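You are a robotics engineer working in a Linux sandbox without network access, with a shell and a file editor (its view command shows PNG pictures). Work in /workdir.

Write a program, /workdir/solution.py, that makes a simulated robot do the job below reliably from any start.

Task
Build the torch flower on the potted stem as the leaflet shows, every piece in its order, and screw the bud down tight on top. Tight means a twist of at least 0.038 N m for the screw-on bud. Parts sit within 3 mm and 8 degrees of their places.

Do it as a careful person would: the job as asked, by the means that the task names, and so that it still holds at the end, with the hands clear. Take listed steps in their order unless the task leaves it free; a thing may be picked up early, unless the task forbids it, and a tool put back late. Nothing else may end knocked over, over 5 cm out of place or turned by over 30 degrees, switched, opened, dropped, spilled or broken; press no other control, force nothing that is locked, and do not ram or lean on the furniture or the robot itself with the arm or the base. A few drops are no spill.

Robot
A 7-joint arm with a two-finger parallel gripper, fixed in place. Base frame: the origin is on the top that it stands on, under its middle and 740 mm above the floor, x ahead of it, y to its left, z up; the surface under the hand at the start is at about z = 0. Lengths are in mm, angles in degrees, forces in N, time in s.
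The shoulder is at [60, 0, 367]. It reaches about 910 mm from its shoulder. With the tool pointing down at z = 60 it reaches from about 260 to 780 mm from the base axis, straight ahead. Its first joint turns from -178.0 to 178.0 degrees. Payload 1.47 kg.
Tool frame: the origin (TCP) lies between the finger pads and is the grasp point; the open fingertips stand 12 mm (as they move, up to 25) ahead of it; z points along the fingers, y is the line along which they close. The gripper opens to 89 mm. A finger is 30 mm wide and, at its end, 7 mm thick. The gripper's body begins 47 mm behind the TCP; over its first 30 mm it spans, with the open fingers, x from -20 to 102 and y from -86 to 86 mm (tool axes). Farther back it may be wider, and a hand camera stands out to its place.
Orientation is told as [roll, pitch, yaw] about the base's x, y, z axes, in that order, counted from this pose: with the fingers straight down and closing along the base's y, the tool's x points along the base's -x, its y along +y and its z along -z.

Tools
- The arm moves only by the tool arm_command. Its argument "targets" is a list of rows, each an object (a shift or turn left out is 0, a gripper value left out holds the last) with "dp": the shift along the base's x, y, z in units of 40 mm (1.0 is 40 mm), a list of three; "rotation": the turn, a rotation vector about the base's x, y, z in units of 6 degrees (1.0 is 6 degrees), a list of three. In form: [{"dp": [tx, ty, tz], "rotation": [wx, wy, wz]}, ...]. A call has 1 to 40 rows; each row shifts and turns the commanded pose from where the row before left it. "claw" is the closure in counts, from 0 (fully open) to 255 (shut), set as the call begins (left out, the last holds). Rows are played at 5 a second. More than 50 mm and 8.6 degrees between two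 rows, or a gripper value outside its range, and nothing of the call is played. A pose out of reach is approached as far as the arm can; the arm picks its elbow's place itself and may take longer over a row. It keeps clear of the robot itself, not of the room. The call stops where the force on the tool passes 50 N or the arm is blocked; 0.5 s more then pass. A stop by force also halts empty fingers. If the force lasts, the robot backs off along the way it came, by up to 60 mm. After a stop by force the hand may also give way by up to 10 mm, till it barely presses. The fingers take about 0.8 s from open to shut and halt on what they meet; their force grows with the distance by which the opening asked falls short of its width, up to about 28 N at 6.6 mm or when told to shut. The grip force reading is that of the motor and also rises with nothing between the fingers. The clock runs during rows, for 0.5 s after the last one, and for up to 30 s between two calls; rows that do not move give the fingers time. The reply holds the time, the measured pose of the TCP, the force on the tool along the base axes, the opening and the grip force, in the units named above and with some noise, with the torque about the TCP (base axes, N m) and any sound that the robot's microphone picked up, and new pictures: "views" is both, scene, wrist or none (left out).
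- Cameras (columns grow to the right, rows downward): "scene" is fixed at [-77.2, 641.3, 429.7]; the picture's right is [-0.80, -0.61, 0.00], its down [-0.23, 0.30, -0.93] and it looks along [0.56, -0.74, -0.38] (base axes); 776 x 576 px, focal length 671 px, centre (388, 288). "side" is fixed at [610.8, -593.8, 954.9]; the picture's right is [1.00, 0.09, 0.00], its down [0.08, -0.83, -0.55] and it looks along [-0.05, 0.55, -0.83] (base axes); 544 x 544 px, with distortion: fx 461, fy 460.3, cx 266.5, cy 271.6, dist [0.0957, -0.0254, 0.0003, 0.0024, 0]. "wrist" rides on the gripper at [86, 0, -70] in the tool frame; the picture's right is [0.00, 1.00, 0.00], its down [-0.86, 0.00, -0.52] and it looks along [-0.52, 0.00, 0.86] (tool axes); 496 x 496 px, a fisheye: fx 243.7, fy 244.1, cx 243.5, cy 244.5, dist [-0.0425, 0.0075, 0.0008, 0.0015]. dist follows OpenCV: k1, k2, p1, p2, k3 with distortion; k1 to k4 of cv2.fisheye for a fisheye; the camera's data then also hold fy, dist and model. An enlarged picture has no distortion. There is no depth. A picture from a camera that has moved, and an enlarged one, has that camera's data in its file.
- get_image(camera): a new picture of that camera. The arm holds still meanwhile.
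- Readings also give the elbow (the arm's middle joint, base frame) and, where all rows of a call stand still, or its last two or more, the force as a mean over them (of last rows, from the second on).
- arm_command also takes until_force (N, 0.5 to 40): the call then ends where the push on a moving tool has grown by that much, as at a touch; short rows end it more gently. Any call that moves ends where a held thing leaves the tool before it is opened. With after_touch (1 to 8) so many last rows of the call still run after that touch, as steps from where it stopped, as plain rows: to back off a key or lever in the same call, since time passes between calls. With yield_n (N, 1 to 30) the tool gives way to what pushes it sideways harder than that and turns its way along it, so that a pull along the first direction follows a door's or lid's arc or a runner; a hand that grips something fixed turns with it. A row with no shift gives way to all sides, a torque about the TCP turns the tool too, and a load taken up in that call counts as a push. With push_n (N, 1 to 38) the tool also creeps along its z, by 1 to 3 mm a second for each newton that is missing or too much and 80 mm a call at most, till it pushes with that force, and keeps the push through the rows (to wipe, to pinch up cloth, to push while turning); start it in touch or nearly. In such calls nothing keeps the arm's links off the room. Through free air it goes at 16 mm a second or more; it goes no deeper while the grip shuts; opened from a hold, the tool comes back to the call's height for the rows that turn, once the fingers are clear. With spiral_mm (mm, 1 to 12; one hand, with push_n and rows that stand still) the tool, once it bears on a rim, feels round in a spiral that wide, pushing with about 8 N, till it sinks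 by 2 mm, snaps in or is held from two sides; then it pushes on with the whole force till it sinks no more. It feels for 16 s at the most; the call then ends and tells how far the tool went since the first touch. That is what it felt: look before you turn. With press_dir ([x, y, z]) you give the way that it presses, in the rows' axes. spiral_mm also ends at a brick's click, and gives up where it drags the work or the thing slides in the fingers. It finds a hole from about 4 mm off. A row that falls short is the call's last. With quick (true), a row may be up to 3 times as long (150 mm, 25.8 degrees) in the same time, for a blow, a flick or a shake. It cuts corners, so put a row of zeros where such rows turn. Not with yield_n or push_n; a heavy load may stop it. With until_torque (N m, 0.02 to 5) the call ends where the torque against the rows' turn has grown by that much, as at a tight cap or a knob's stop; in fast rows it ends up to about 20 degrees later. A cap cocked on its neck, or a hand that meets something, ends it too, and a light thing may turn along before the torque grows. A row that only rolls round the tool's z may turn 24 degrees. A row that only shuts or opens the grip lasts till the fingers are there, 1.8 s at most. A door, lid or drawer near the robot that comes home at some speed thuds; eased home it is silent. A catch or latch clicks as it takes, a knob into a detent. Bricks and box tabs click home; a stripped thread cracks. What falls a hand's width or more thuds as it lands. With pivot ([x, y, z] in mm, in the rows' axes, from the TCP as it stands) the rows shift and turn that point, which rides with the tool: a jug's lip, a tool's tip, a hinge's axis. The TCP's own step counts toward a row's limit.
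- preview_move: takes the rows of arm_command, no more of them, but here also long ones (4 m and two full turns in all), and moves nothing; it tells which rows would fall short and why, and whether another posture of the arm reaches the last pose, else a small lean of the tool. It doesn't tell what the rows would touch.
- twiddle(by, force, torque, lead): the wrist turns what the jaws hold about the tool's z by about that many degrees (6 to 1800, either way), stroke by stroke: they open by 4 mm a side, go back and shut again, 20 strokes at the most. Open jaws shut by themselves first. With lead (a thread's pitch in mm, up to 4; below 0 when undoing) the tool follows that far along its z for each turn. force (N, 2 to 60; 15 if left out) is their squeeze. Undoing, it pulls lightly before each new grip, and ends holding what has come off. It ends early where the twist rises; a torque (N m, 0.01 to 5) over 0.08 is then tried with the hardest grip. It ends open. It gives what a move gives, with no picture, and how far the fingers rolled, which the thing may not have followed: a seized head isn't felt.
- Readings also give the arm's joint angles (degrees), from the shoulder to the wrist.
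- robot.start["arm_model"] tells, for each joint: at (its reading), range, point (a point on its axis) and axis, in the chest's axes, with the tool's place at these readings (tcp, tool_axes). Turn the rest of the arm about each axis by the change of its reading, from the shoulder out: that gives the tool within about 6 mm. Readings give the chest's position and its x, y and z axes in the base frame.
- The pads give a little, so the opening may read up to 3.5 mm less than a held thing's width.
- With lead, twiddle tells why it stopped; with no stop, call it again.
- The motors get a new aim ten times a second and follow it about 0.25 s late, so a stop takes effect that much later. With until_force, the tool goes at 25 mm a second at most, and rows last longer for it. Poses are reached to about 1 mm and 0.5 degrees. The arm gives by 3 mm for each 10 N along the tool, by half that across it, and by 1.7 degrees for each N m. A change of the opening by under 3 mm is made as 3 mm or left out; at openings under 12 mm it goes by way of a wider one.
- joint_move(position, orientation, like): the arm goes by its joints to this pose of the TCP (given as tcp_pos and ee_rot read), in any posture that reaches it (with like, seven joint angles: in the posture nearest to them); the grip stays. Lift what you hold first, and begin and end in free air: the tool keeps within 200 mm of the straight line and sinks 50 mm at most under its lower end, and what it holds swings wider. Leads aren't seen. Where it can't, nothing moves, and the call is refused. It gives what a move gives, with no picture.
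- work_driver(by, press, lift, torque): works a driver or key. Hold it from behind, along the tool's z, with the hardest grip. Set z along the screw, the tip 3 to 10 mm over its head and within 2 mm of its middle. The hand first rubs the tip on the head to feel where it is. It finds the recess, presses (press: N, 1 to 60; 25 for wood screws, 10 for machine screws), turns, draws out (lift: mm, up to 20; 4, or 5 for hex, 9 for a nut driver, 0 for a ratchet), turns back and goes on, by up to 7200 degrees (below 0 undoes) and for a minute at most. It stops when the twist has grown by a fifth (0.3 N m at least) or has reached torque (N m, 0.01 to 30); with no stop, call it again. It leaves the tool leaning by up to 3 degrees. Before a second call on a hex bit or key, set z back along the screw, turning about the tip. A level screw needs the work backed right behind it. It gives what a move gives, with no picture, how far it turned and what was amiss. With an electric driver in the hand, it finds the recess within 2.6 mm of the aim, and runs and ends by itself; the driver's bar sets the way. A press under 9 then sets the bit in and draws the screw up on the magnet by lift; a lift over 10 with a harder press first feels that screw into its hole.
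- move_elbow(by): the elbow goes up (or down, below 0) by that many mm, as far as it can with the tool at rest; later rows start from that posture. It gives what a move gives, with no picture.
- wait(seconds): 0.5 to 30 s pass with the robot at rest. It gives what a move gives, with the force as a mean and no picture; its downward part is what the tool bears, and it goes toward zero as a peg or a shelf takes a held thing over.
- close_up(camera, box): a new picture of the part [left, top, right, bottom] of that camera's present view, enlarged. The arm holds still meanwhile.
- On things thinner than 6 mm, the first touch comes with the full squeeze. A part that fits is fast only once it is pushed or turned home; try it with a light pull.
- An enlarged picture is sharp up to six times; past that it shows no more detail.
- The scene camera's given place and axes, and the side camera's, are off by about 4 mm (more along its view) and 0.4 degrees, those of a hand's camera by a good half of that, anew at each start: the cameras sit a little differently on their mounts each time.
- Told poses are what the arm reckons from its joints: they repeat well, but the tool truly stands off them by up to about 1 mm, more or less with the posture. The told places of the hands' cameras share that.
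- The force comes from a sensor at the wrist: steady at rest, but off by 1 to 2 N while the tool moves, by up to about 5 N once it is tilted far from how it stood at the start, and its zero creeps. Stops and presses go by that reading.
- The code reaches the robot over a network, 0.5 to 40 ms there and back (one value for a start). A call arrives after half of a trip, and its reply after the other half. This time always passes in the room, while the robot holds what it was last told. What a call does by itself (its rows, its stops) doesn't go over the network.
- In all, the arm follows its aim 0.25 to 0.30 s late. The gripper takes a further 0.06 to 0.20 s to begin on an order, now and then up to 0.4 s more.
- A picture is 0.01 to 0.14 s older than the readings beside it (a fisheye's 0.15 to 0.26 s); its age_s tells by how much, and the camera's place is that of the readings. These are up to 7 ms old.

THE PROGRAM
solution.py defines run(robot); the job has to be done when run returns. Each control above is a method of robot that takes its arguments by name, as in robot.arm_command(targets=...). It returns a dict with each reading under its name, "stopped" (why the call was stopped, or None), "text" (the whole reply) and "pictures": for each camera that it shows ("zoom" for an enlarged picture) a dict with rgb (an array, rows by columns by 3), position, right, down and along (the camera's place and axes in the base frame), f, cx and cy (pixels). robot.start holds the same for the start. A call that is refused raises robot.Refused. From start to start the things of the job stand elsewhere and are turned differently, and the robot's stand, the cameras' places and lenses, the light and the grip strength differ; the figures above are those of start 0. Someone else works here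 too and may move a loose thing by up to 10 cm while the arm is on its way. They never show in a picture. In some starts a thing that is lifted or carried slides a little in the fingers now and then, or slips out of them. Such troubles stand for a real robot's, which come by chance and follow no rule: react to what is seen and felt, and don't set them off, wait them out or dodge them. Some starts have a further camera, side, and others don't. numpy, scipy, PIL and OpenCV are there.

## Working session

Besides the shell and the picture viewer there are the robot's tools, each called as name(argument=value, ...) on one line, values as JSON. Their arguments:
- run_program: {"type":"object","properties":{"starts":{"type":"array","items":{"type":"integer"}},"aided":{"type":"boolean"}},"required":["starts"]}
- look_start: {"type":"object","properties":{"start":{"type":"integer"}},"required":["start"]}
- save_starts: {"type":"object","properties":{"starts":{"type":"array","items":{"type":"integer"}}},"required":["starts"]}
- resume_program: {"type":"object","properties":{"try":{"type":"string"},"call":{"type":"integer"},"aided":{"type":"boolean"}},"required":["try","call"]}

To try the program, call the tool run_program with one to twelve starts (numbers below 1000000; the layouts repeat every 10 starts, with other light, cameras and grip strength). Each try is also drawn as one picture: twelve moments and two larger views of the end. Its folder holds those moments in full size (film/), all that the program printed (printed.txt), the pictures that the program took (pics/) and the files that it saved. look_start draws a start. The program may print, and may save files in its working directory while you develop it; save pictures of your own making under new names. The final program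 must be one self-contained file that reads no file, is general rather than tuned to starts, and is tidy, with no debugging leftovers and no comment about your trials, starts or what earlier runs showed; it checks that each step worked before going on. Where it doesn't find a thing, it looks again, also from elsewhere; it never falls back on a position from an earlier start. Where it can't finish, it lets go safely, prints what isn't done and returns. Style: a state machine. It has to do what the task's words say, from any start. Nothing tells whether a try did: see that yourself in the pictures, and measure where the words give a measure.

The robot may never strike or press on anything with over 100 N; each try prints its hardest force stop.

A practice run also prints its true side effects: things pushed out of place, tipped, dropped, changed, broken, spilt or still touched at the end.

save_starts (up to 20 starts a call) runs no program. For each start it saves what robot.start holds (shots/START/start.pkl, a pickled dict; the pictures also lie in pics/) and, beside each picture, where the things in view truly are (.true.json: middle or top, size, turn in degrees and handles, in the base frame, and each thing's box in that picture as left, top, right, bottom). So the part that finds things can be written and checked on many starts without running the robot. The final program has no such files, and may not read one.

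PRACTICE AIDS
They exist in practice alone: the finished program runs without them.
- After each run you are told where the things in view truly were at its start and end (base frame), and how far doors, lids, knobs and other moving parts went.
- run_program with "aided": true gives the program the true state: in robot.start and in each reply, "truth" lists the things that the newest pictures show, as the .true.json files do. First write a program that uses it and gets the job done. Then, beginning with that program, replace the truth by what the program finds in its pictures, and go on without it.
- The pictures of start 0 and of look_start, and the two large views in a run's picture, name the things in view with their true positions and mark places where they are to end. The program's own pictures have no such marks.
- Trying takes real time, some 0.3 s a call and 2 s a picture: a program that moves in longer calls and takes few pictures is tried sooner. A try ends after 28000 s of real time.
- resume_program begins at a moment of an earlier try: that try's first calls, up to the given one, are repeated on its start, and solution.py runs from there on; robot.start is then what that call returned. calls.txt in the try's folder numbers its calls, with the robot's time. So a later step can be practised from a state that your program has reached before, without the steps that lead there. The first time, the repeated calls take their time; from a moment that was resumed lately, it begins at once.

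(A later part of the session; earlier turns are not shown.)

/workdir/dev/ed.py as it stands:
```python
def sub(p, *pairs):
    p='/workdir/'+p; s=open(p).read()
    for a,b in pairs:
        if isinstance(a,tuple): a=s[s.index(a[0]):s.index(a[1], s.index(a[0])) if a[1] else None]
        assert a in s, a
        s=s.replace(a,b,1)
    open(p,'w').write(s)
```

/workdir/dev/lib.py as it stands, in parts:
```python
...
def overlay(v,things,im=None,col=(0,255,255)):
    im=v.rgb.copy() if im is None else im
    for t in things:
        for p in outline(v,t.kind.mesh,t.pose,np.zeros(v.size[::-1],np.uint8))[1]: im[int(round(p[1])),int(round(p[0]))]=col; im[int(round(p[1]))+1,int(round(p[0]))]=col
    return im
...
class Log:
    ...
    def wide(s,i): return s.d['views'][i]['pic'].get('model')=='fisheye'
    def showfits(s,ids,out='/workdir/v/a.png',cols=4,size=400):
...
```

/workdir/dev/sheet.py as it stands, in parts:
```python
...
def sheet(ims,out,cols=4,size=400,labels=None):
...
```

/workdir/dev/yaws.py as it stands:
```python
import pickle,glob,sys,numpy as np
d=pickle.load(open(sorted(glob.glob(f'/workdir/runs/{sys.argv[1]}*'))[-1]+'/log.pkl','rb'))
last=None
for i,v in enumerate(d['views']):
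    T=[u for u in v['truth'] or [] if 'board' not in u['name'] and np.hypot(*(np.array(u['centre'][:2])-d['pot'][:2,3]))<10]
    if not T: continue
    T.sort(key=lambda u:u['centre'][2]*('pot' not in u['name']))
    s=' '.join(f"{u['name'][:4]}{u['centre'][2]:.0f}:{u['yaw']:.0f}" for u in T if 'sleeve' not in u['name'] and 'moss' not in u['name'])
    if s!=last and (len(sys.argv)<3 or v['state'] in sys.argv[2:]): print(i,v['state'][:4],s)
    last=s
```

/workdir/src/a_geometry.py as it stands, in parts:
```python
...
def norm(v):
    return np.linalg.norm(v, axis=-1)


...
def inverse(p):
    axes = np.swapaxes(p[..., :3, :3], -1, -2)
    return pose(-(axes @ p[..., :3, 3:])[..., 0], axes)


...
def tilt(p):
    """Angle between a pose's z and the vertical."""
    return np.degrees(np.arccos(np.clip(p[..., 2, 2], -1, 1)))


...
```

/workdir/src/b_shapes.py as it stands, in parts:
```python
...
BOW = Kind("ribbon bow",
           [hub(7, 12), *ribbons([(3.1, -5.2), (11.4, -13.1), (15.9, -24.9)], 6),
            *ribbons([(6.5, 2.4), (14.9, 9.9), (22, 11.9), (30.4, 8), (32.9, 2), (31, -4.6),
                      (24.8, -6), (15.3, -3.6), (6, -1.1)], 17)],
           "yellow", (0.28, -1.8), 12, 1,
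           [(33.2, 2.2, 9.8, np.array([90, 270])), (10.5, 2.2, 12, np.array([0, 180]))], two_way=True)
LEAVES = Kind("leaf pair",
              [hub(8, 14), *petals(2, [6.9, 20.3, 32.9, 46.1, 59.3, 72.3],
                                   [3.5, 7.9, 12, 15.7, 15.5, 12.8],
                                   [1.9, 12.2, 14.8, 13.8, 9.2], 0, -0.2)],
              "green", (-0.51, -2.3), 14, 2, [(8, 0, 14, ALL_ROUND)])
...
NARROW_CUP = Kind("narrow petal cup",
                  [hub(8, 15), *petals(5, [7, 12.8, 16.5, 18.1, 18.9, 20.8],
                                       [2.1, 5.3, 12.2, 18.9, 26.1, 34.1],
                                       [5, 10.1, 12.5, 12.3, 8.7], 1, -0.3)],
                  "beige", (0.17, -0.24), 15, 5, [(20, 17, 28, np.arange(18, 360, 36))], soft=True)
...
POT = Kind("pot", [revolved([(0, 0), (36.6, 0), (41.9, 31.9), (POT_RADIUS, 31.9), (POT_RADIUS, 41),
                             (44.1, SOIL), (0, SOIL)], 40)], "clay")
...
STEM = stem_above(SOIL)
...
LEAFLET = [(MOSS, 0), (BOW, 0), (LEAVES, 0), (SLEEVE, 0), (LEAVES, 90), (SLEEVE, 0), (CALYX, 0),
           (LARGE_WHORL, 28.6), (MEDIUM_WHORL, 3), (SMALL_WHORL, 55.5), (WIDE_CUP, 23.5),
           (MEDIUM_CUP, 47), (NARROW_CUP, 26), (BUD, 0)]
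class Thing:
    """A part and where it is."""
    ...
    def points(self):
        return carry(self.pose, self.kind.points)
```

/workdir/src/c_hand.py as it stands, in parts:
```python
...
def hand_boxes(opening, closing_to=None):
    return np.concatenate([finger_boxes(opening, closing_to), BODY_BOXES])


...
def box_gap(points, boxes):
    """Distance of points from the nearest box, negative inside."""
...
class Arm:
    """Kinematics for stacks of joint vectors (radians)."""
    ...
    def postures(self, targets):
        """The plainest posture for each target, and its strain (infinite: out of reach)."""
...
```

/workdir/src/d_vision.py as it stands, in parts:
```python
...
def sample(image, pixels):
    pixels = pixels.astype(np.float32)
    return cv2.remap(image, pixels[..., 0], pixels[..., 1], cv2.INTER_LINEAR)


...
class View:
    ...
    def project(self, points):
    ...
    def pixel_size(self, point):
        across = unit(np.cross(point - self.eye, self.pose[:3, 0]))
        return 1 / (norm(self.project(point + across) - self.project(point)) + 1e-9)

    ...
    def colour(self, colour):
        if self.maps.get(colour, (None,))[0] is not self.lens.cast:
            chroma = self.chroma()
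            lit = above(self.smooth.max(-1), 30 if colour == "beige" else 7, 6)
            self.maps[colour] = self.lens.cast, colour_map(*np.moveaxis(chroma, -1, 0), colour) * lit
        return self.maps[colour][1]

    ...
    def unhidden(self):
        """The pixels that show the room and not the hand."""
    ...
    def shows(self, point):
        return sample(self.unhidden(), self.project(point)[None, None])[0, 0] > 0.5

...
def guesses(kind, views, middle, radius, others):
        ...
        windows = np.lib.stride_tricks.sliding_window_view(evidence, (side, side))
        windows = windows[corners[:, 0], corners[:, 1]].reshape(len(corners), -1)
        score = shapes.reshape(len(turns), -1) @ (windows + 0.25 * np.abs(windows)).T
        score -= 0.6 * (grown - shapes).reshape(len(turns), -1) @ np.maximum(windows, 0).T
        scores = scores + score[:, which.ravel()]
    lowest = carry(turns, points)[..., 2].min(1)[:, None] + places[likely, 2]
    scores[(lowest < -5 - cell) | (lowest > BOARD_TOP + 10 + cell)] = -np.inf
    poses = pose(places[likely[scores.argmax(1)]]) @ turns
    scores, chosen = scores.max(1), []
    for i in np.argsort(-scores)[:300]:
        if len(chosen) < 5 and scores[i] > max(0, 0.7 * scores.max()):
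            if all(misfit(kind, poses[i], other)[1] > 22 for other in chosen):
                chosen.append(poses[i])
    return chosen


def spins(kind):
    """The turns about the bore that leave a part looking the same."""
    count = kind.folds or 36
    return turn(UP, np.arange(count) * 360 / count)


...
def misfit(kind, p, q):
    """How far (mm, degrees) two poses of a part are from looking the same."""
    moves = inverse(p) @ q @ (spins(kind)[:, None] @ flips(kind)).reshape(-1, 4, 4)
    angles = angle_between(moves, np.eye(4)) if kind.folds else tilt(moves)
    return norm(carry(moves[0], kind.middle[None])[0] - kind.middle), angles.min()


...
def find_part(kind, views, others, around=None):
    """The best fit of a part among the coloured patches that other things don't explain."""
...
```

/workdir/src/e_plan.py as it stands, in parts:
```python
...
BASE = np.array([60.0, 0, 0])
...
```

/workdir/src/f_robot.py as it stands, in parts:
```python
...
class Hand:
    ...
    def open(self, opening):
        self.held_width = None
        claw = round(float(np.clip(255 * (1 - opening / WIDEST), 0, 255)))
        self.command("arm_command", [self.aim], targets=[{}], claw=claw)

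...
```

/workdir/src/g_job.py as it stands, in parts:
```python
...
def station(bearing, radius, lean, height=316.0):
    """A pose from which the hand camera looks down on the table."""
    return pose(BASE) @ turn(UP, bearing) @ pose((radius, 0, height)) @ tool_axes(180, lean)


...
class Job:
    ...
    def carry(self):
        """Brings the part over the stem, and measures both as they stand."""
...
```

View /workdir/v/a.png

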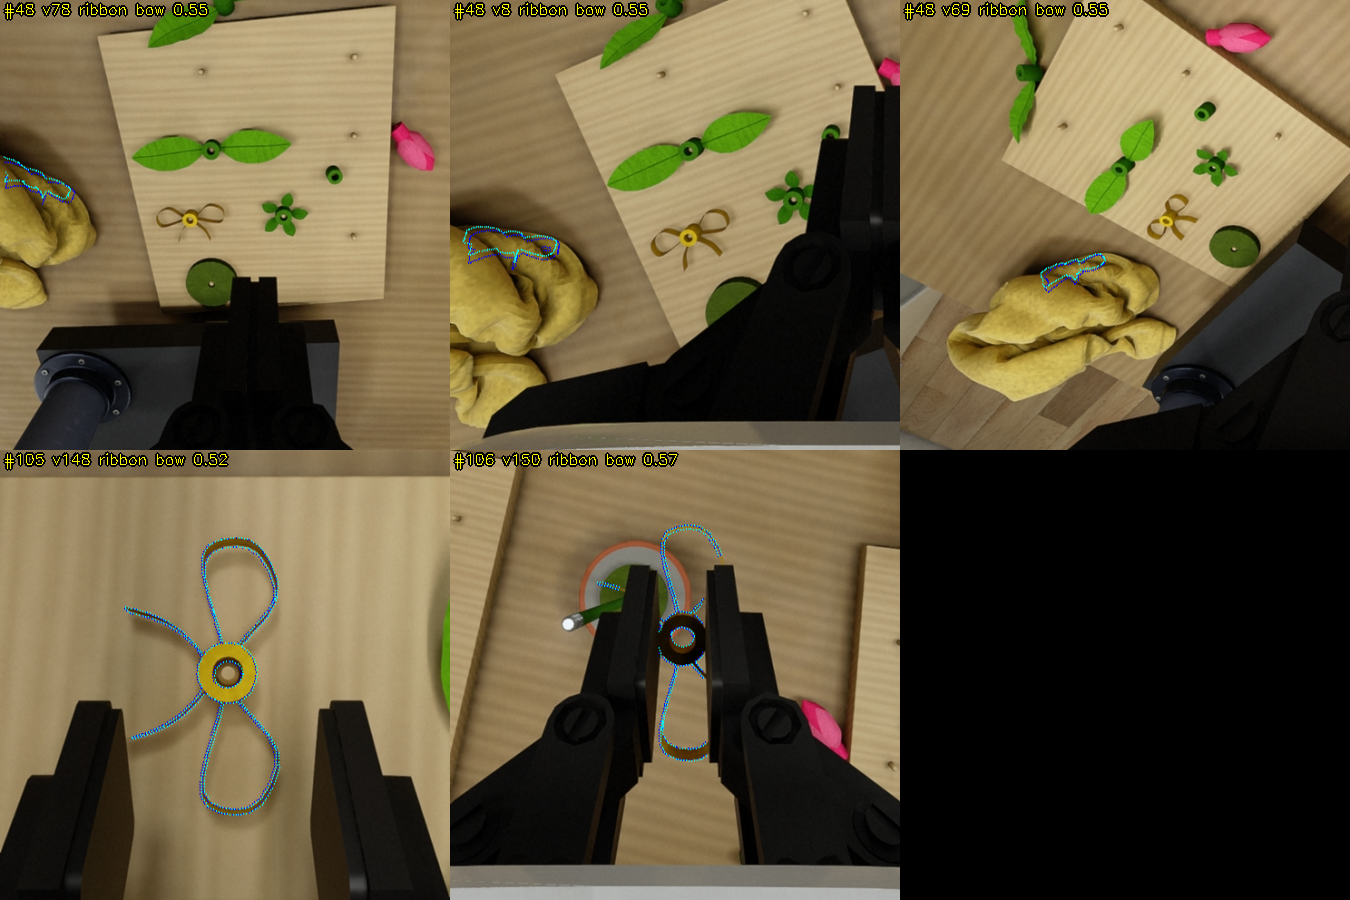

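```bash
cd /workdir && cat > dev/t31.py <<'EOF'
exec(open('/workdir/dev/lib.py').read())
L=Log('026_start40')
L.showfits([232,234,248,254,275,427,453],cols=4,size=400)
for i in (232,234): print(i, L.fits[i]['match'])
EOF
python dev/t31.py; python dev/yaws.py 026_start40 inspect adjust release | head -12 | cut -c1-100; python dev/lg.py 026_start40 'CHOOSE 2' 'CHOOSE 3' c | sed -n '/THREAD/,$p' | grep -v 'fit#\|joint' | cut -c1-110 | head -24
```

```text
232 0.6651131255145105
234 0.6797764117378484
101 insp weig118:-132 ribb57:50
107 insp weig118:-132 ribb57:51 leaf71:26
109 adju weig118:-132 ribb57:50 leaf72:23
110 adju weig119:-132 ribb57:50 leaf72:49
111 insp weig118:-132 ribb57:51 leaf71:60
114 adju weig118:-132 ribb57:51 leaf72:50
115 insp weig118:-132 ribb57:51 leaf71:50
127 insp weig118:-132 ribb57:51 leaf71:50 leaf101:-40
139 insp weig118:-132 ribb57:51 leaf71:50 leaf101:-40 caly129:-24
145 insp weig118:-132 ribb57:51 leaf71:50 leaf101:-40 caly129:-24 larg142:78
151 insp weig118:-132 ribb57:51 leaf71:50 leaf101:-40 caly128:-24 larg142:78 medi157:155
157 insp weig118:-132 ribb57:51 leaf71:50 leaf101:-40 caly128:-23 larg142:79 medi157:157 smal176:167
   c198 302s arm_c {4} [503.6,-75.2,268.4] F [0.3,-0.3,-0.4] T 0.07 w 14.8
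   c199 306s arm_c {14,uf3.5} [503.8,-75.8,246.0] F [0.4,-0.1,0.4] T 0.05 w 14.8
   c200 314s arm_c {36,uf5} [504.2,-75.4,90.2] F [0.2,-0.2,2.3] T 0.03 w 14.8 |RELEASE
   c201 315s arm_c {1,claw: 183} [504.2,-75.2,88.8] F [0.1,-0.2,0.0] T 0.04 w 25.2
   c202 316s arm_c {4} [470.8,-95.8,111.6] F [0.1,-0.4,-0.5] T 0.07 w 25.2 |INSPECT
   c203 318s arm_c {6} [470.1,-95.8,288.1] F [0.0,-0.2,-0.3] T 0.04 w 25.2
   c204 320s arm_c {1,claw: 0} [470.4,-96.2,288.5] F [0.3,-0.1,-0.4] T 0.04 w 88.7
   c207 325s arm_c {3} [482.4,-118.0,290.6] F [0.1,-0.1,-0.2] T 0.01 w 88.7
   c209 327s arm_c {5} [498.9,-8.7,290.2] F [0.1,-0.3,-0.1] T 0.02 w 88.7
   c211 330s arm_c {1,claw: 183} [498.8,-9.2,290.2] F [0.0,-0.2,0.0] T 0.02 w 25.2
   c213 336s arm_c {8} [555.2,-32.4,110.7] F [0.3,-0.2,0.0] T -0.04 w 25.2
   c214 336s arm_c {1} [555.4,-32.2,111.2] F [0.1,-0.1,-0.1] T -0.02 w 25.2
   c215 340s arm_c {15,uf4.0} [525.2,-57.3,89.1] F [0.7,0.0,0.1] T -0.05 w 25.2
   c216 341s arm_c {1,claw: 255} [525.5,-57.8,89.2] F [2.1,-1.8,0.0] T 0.02 w 15.1
   c217 342s wait {seconds: 0.5} [525.5,-57.8,89.2] F [2.1,-2.0,0.0] T -0.01 w 15.1
   c219 346s arm_c {11,uf6} [519.7,-53.6,89.4] F [2.2,-1.6,-0.1] T 0.0 w 15.1
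  plan cost 6.0 lean 62 wtilt 62 contact 8.8 drop 0 width 16 pick [526.1,-59.0,89.8] |RELEASE
   c221 347s arm_c {1,claw: 183} [519.2,-52.8,89.3] F [0.4,-0.2,-0.1] T -0.03 w 25.2
   c222 349s arm_c {4} [534.0,-16.4,110.3] F [0.1,-0.7,0.0] T -0.02 w 25.2 |INSPECT
   c223 351s arm_c {6} [533.8,-16.5,286.8] F [0.2,-0.3,-0.1] T -0.02 w 25.2
   c224 352s arm_c {1,claw: 0} [534.3,-16.6,287.6] F [0.2,-0.3,-0.2] T -0.02 w 88.7
   c227 358s arm_c {3} [482.1,-117.9,289.9] F [0.3,0.0,-0.3] T 0.01 w 88.7
   c229 360s arm_c {5} [498.7,-8.6,290.0] F [0.4,0.2,-0.2] T -0.01 w 88.7
   c231 363s arm_c {1,claw: 183} [498.6,-8.8,289.8] F [0.4,0.0,-0.2] T 0.0 w 25.2
```

View /workdir/v/a.png

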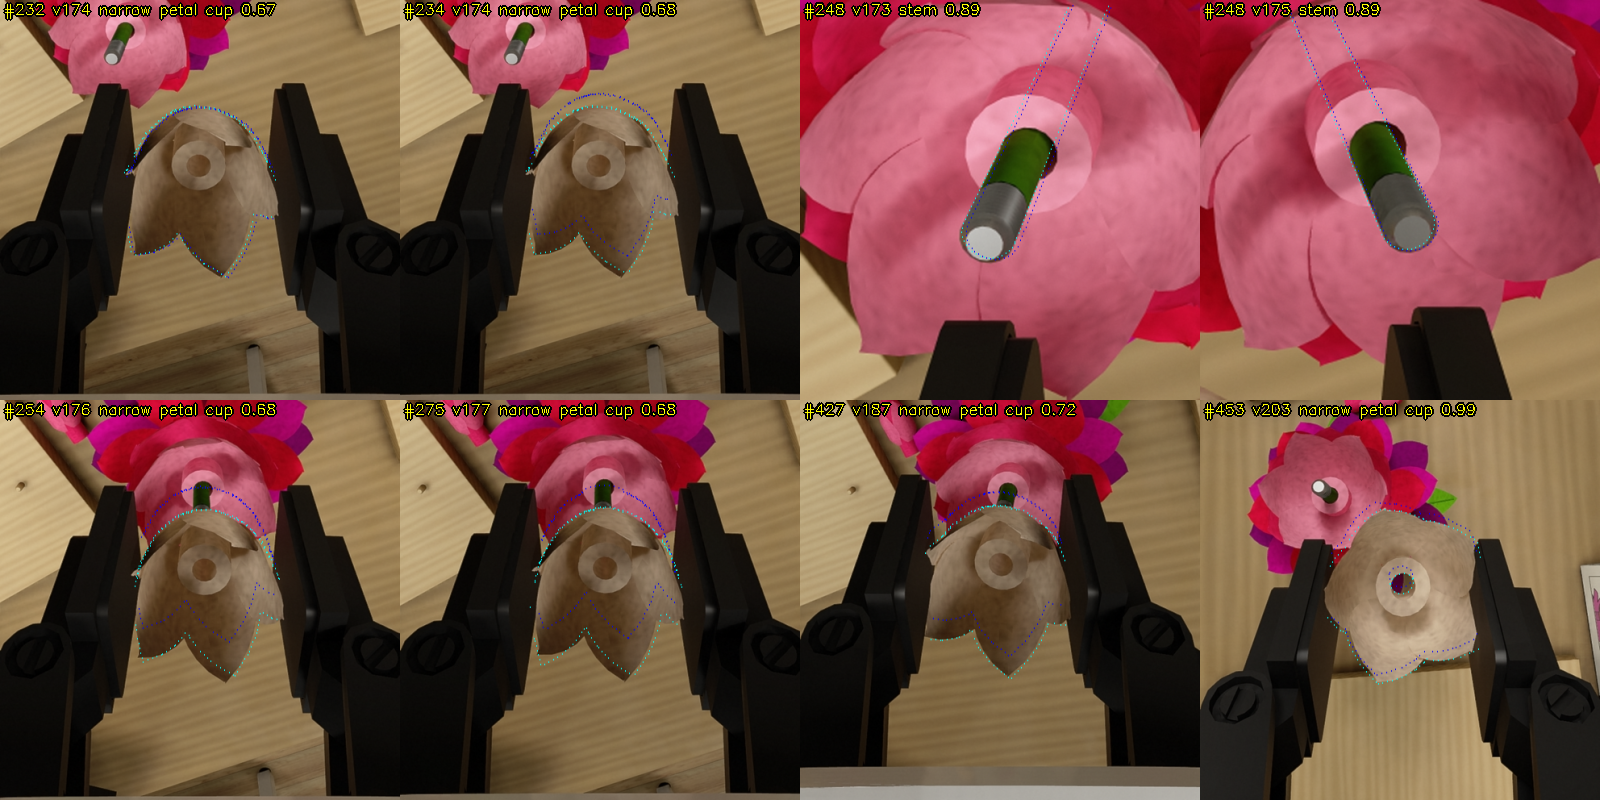

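```bash
cd /workdir && cat > dev/t31.py <<'EOF'
exec(open('/workdir/dev/lib.py').read())
L=Log('026_start40')
for i in (119,142,161):
    f=L.fits[i]; v=L[f['views'][0]]; held=inverse(v.tool)@f['pose']
    P=carry(held,LEAVES.points); blade=P[norm(LEAVES.points[:,:2])>9]
    print(i,'leaf axis in tool',held[:3,0],'gap closed',box_gap(blade,hand_boxes(15)).min().round(1),'open',box_gap(blade,hand_boxes(25)).min().round(1),
      'backing',[box_gap(blade+(0,0,d),hand_boxes(25)).min().round(1) for d in (2,5,10,20)])
L.showfits([119,142,161],cols=3,size=450)
EOF
python dev/t31.py
```

```text
119 leaf axis in tool [-0.44  0.34 -0.83] gap closed 0.5 open 0.6 backing [np.float64(0.6), np.float64(0.6), np.float64(0.6), np.float64(1.3)]
142 leaf axis in tool [0.44 0.32 0.84] gap closed -0.3 open -0.2 backing [np.float64(-0.2), np.float64(-0.2), np.float64(-0.2), np.float64(0.6)]
161 leaf axis in tool [0.48 0.   0.87] gap closed 2.9 open 4.5 backing [np.float64(4.5), np.float64(4.5), np.float64(4.5), np.float64(4.5)]
```

View /workdir/v/a.png

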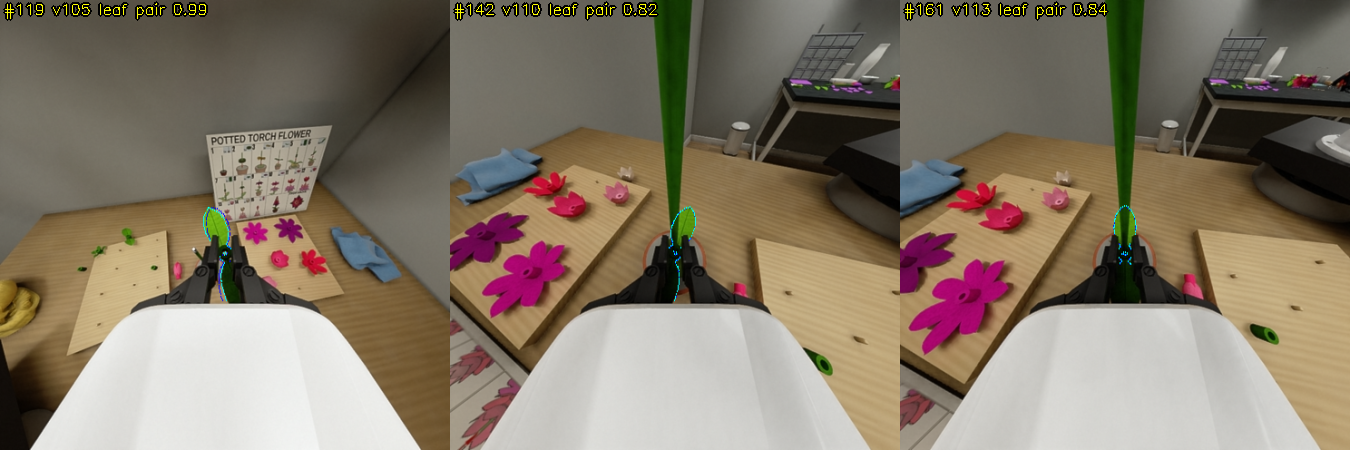

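```bash
cd /workdir && cat > dev/t31.py <<'EOF'
exec(open('/workdir/dev/lib.py').read())
L=Log('026_start42')
f=L.fits[39]; ims=[]
P=np.array([2,309,24.])
def crop(v,im,r=50):
    c=v.project(P).astype(int); h=int(r/v.pixel_size(P)); return cv2.resize(im[max(c[1]-h,0):c[1]+h,max(c[0]-h,0):c[0]+h],(300,300))
for j in f['views']:
    v=L[j]; ims+=[crop(v,overlay(v,[Thing(BOW,f['guess'])])),crop(v,np.dstack([(v.colour('yellow')*255).astype(np.uint8)]*3))]
ids=[i for i,f in enumerate(L.fits) if f['kind']=='narrow petal cup' and f['state']=='survey']
print([(i,round(float(L.fits[i]['match']),2),round(float(tilt(L.fits[i]['pose'])))) for i in ids])
f=L.fits[max(ids[:5],key=lambda i:L.fits[i]['match'])]; P=np.array([597,157,17.])
for j in f['views']:
    v=L[j]; ims+=[crop(v,overlay(v,[Thing(NARROW_CUP,f['pose'])])),crop(v,np.dstack([(v.colour('beige')*255).astype(np.uint8)]*3))]
sheet(ims,'/workdir/v/a.png',4,300)
EOF
python dev/t31.py
```

```text
[(62, 0.48, 159), (63, 0.52, 25), (64, 0.56, 122), (65, 0.71, 2), (66, 0.57, 114), (67, 0.4, 46), (68, 0.44, 80), (69, 0.39, 99), (70, 0.43, 54), (71, 0.4, 41), (72, 0.47, 105), (73, 0.41, 130), (74, 0.42, 96), (75, 0.31, 47), (76, 0.42, 119), (77, 0.35, 115), (78, 0.36, 82), (79, 0.37, 139), (80, 0.32, 103), (81, 0.42, 118), (82, 0.31, 76), (83, 0.27, 83), (84, 0.27, 93), (85, 0.3, 59), (86, 0.34, 81), (87, 0.36, 77), (88, 0.43, 78), (89, 0.43, 109), (90, 0.39, 54), (91, 0.41, 90)]
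```

View /workdir/v/a.png

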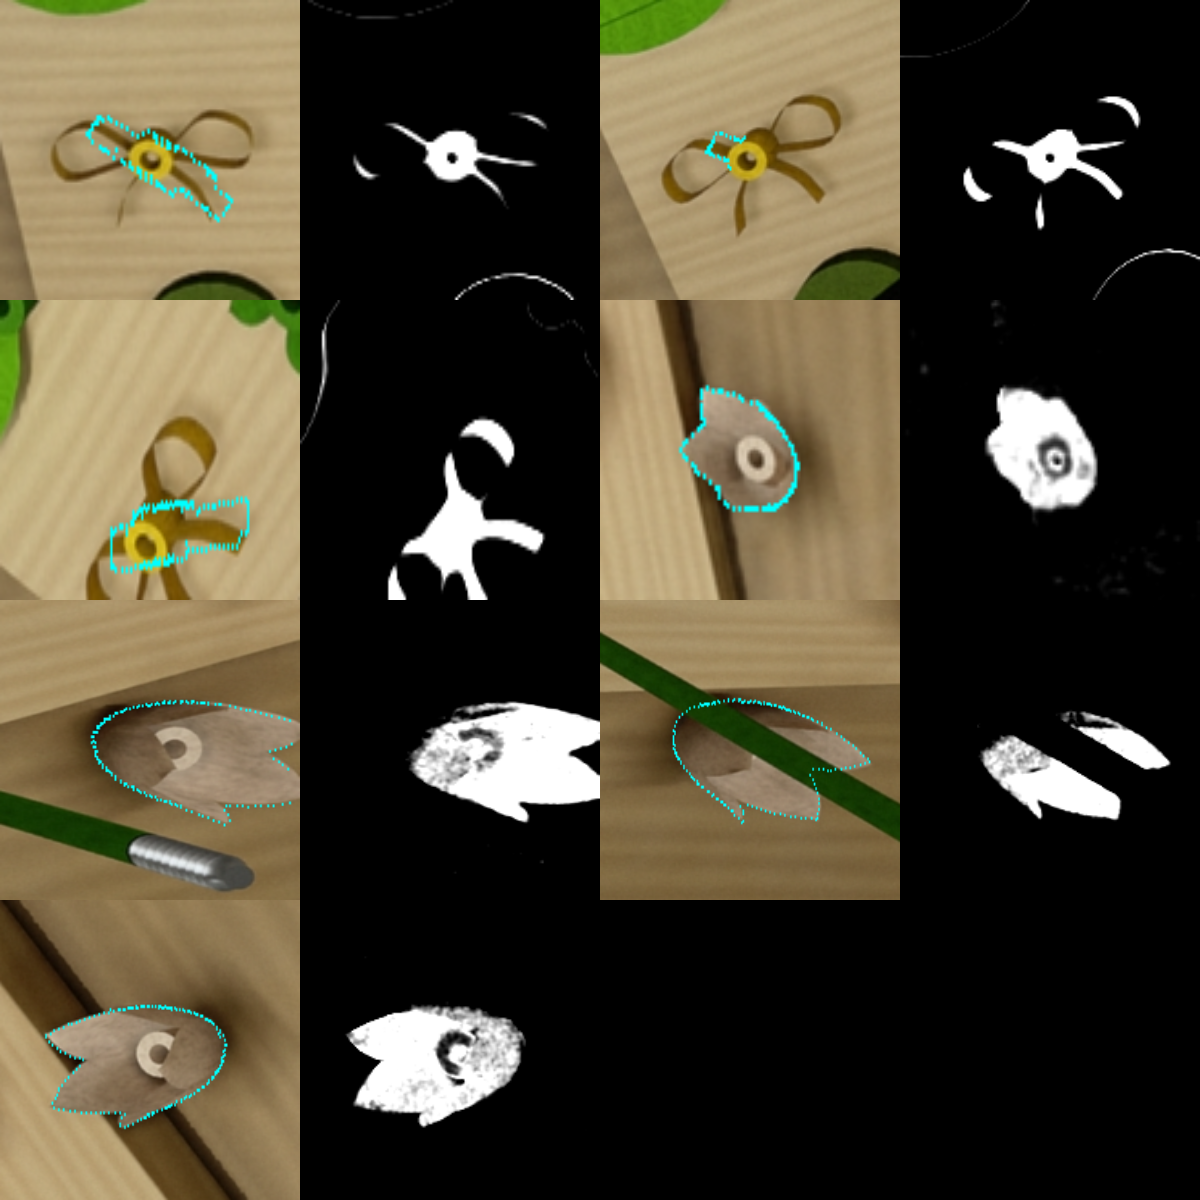

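```bash
cd /workdir && cat > /tmp/e.py <<'EOF'
exec(open('dev/ed.py').read())
sub('src/d_vision.py',
 (('    scores, chosen = scores.max(1), []', 'def spins(kind)'), '''    scores, chosen = scores.max(1), []
    order = np.argsort(-scores)[:np.isfinite(scores).sum()]
    standing = order[tilt(turns[order]) < 1]
    for candidates, most in ((standing, 2), (order[scores[order] > max(0, 0.7 * scores.max())][:300], 7)):
        for i in candidates:
            if len(chosen) < most and all(misfit(kind, poses[i], other)[1] > 22 for other in chosen):
                chosen.append(poses[i])
    return chosen


'''))
EOF
python /tmp/e.py; cat > dev/t33.py <<'EOF'
exec(open('/workdir/dev/lib.py').read())
for name in sys.argv[1:]:
    L=Log(name); V=[]
    for i in range(1,L.n):
        if L.d['views'][i]['state']!='survey' or sum(v.fisheye is not None for v in V)>=12 and L.wide(i): break
        V.append(L[i])
    tiles=[v for v in V if v.fisheye is None][:-6]
    truth=sum([v.truth or [] for v in V],[])
    known=[Thing(POT,L.d['pot']),Thing(STEM,L.d['pot'])]; out=[]; t0=time.time()
    for k in sorted([k for k,_ in LEAFLET],key=lambda k:-k.extent):
        f=find_part(k,tiles,known)
        if not f: out.append(k.name[:4]+' NONE'); continue
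        known.append(f)
        u=min([u for u in truth if u['name']==k.name],key=lambda u:norm(u['centre']-f.middle)); e=norm(u['centre']-f.middle)
        ti=tilt(f.pose); ti=min(ti,180-ti) if k.two_way else ti; tt=min(u['tilt'],180-u['tilt']) if k.two_way else u['tilt']
        if f.match<0.8 or e>4 or abs(ti-tt)>6: out.append(f"{k.name[:4]} {f.match:.2f} e{e:.0f} t{ti:.0f}/{tt}")
    print(name,f'{time.time()-t0:.0f}s',out,flush=True)
EOF
(python dev/t33.py 009_start2{0,1,2,3,4} 026_start42 026_start40 010_start37 > /tmp/a.txt 2>&1 &  python dev/t33.py 009_start2{5,6,7,8,9} 016_start45 016_start43 010_start33 > /tmp/b.txt 2>&1; wait); cat /tmp/a.txt /tmp/b.txt
```

```text
Traceback (most recent call last):
  File "/workdir/dev/t33.py", line 3, in <module>
    L=Log(name); V=[]
  File "<string>", line 16, in __init__
KeyError: 'seat'
Traceback (most recent call last):
  File "/workdir/dev/t33.py", line 3, in <module>
    L=Log(name); V=[]
  File "<string>", line 16, in __init__
KeyError: 'seat'
```

```bash
cd /workdir && (python dev/t33.py 026_start42 026_start40 010_start37 015_start23 > /tmp/a.txt 2>&1 &  python dev/t33.py 016_start45 016_start43 010_start33 015_start37 > /tmp/b.txt 2>&1; wait); cat /tmp/a.txt /tmp/b.txt | cut -c1-200
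```

```text
026_start42 26s ['ribb 0.72 e3 t0/0', 'narr 0.70 e1 t2/0']
026_start40 27s ['narr 0.77 e1 t2/0']
010_start37 21s ['larg 0.98 e5 t0/0', 'medi 1.00 e4 t0/0', 'ribb 0.71 e3 t89/90', 'moss NONE', 'narr 0.73 e7 t8/0', 'stem NONE', 'stem NONE']
015_start23 22s ['ribb 0.68 e3 t0/0', 'stem 0.78 e1 t0/0']
016_start45 26s ['leaf 0.78 e2 t66/66', 'narr 0.79 e6 t14/0']
016_start43 23s ['ribb 0.74 e2 t0/0']
010_start33 15s ['ribb 0.78 e3 t0/0', 'scre NONE', 'moss NONE', 'narr 0.74 e4 t15/0', 'stem 0.78 e1 t0/0']
015_start37 25s ['larg 0.99 e5 t0/0', 'medi 1.00 e5 t0/0', 'ribb 0.78 e2 t90/90', 'moss NONE', 'narr 0.70 e5 t7/0', 'stem 0.69 e2 t2/0']
```

```bash
cd /workdir && grep -h 'found moss\|found screw\|^SURVEY\|^SEARCH' runs/015_start37/log.txt runs/010_start33/log.txt | cut -c1-120 | head; cat > dev/t31.py <<'EOF'
exec(open('/workdir/dev/lib.py').read())
L=Log('015_start37'); V=[]
for i in range(1,L.n):
    if L.d['views'][i]['state']!='survey' or sum(v.fisheye is not None for v in V)>=12 and L.wide(i): break
    V.append(L[i])
print(len(V),[v.id for v in V if v.fisheye is not None])
P=np.array([191,83,23.]); print([(v.id,round(float(v.pixel_size(P)),1)) for v in V if v.shows(P)])
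EOF
python dev/t31.py
```

```text
SURVEY 0 moss disc real 0s
SURVEY 0 moss disc real 45s
  found screw-on bud 0.98 [454.1, 98.6, 11.6] err[-0.9, -0.4, -0.4] tilt 97.6/97  0.6s
  found moss disc 1.00 [189.6, 82.8, 22.8] err[-1.4, -0.2, -0.2] tilt 2.1/0  0.8s
SEARCH 1 ribbon bow real 186s
SEARCH 1 ribbon bow real 209s
SEARCH 1 ribbon bow real 224s
SEARCH 1 ribbon bow real 244s
SEARCH 1 ribbon bow real 265s
SEARCH 1 ribbon bow real 272s
80 [1, 5, 10, 17, 27, 35, 40, 42, 47, 57, 67, 75]
[(57, 2.1), (58, 0.8), (62, 0.4)]
```

```bash
cd /workdir && cat > dev/t31.py <<'EOF'
exec(open('/workdir/dev/lib.py').read())
L=Log('026_start42'); v=L[1]; v.unhidden()
arm=Arm(L.d['arm'])
def cover(stations):
    out=[]
    for r in (110,130,150,180,220,260,320,450,600,750,830):
        P=np.array([BASE+(r*np.cos(a),r*np.sin(a),20) for a in np.radians(np.arange(-105,106,3))]); n=0
        for s in stations:
            v.tool=s; ok=1
            for d in ((0,0,0),(20,0,0),(-20,0,0),(0,20,0),(0,-20,0)):
                ok=ok*(sample(v.unhidden(),v.project(P+d)[None])[0]>0.5)
            n=n+ok*(norm((P-v.eye)[:,:2])<520)
        out.append(f'{r}:{n.min()}/{np.median(n):.0f}')
    return ' '.join(out)
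outer=[station(b,412,28) for b in np.arange(105,-106,-35)]
print('outer',cover(outer))
for step,rad,lean,h in ((44,385,6,316),(30,385,6,316),(44,330,6,316),(44,330,0,316),(44,385,-8,316),(44,300,6,316),(35,320,-4,316),(35,340,-8,316)):
    inner=[station(b,rad,lean,h) for b in np.linspace(-88,88,round(176/step)+1)]
    print(step,rad,lean,'strain',arm.postures(np.array(inner[:1]))[1].round(1),cover(outer+inner))
EOF
python dev/t31.py
```

```text
outer 110:0/0 130:0/0 150:0/0 180:0/0 220:0/0 260:0/0 320:0/0 450:2/4 600:2/3 750:2/2 830:1/2
44 385 6 strain [0.] 110:0/0 130:0/0 150:0/0 180:0/0 220:0/2 260:1/3 320:2/3 450:4/7 600:3/5 750:2/2 830:1/2
30 385 6 strain [0.] 110:0/0 130:0/0 150:0/0 180:0/0 220:0/2 260:2/4 320:3/5 450:4/8 600:4/6 750:2/2 830:1/2
44 330 6 strain [0.] 110:0/0 130:0/0 150:0/0 180:0/1 220:1/3 260:2/3 320:2/4 450:4/7 600:3/5 750:2/2 830:1/2
44 330 0 strain [0.] 110:0/0 130:0/1 150:1/2 180:1/3 220:2/3 260:2/4 320:2/3 450:4/7 600:2/4 750:2/2 830:1/2
44 385 -8 strain [0.] 110:0/1 130:0/2 150:1/2 180:2/3 220:2/3 260:2/3 320:2/3 450:4/7 600:2/4 750:2/2 830:1/2
44 300 6 strain [0.] 110:0/0 130:0/1 150:0/1 180:1/2 220:2/3 260:2/4 320:2/4 450:4/7 600:3/5 750:2/2 830:1/2
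35 320 -4 strain [0.] 110:0/2 130:2/3 150:3/4 180:3/4 220:3/4 260:3/4 320:3/4 450:4/7 600:2/3 750:2/2 830:1/2
35 340 -8 strain [0.] 110:0/3 130:2/5 150:3/5 180:3/5 220:3/4 260:3/4 320:2/4 450:4/7 600:2/3 750:2/2 830:1/2
```

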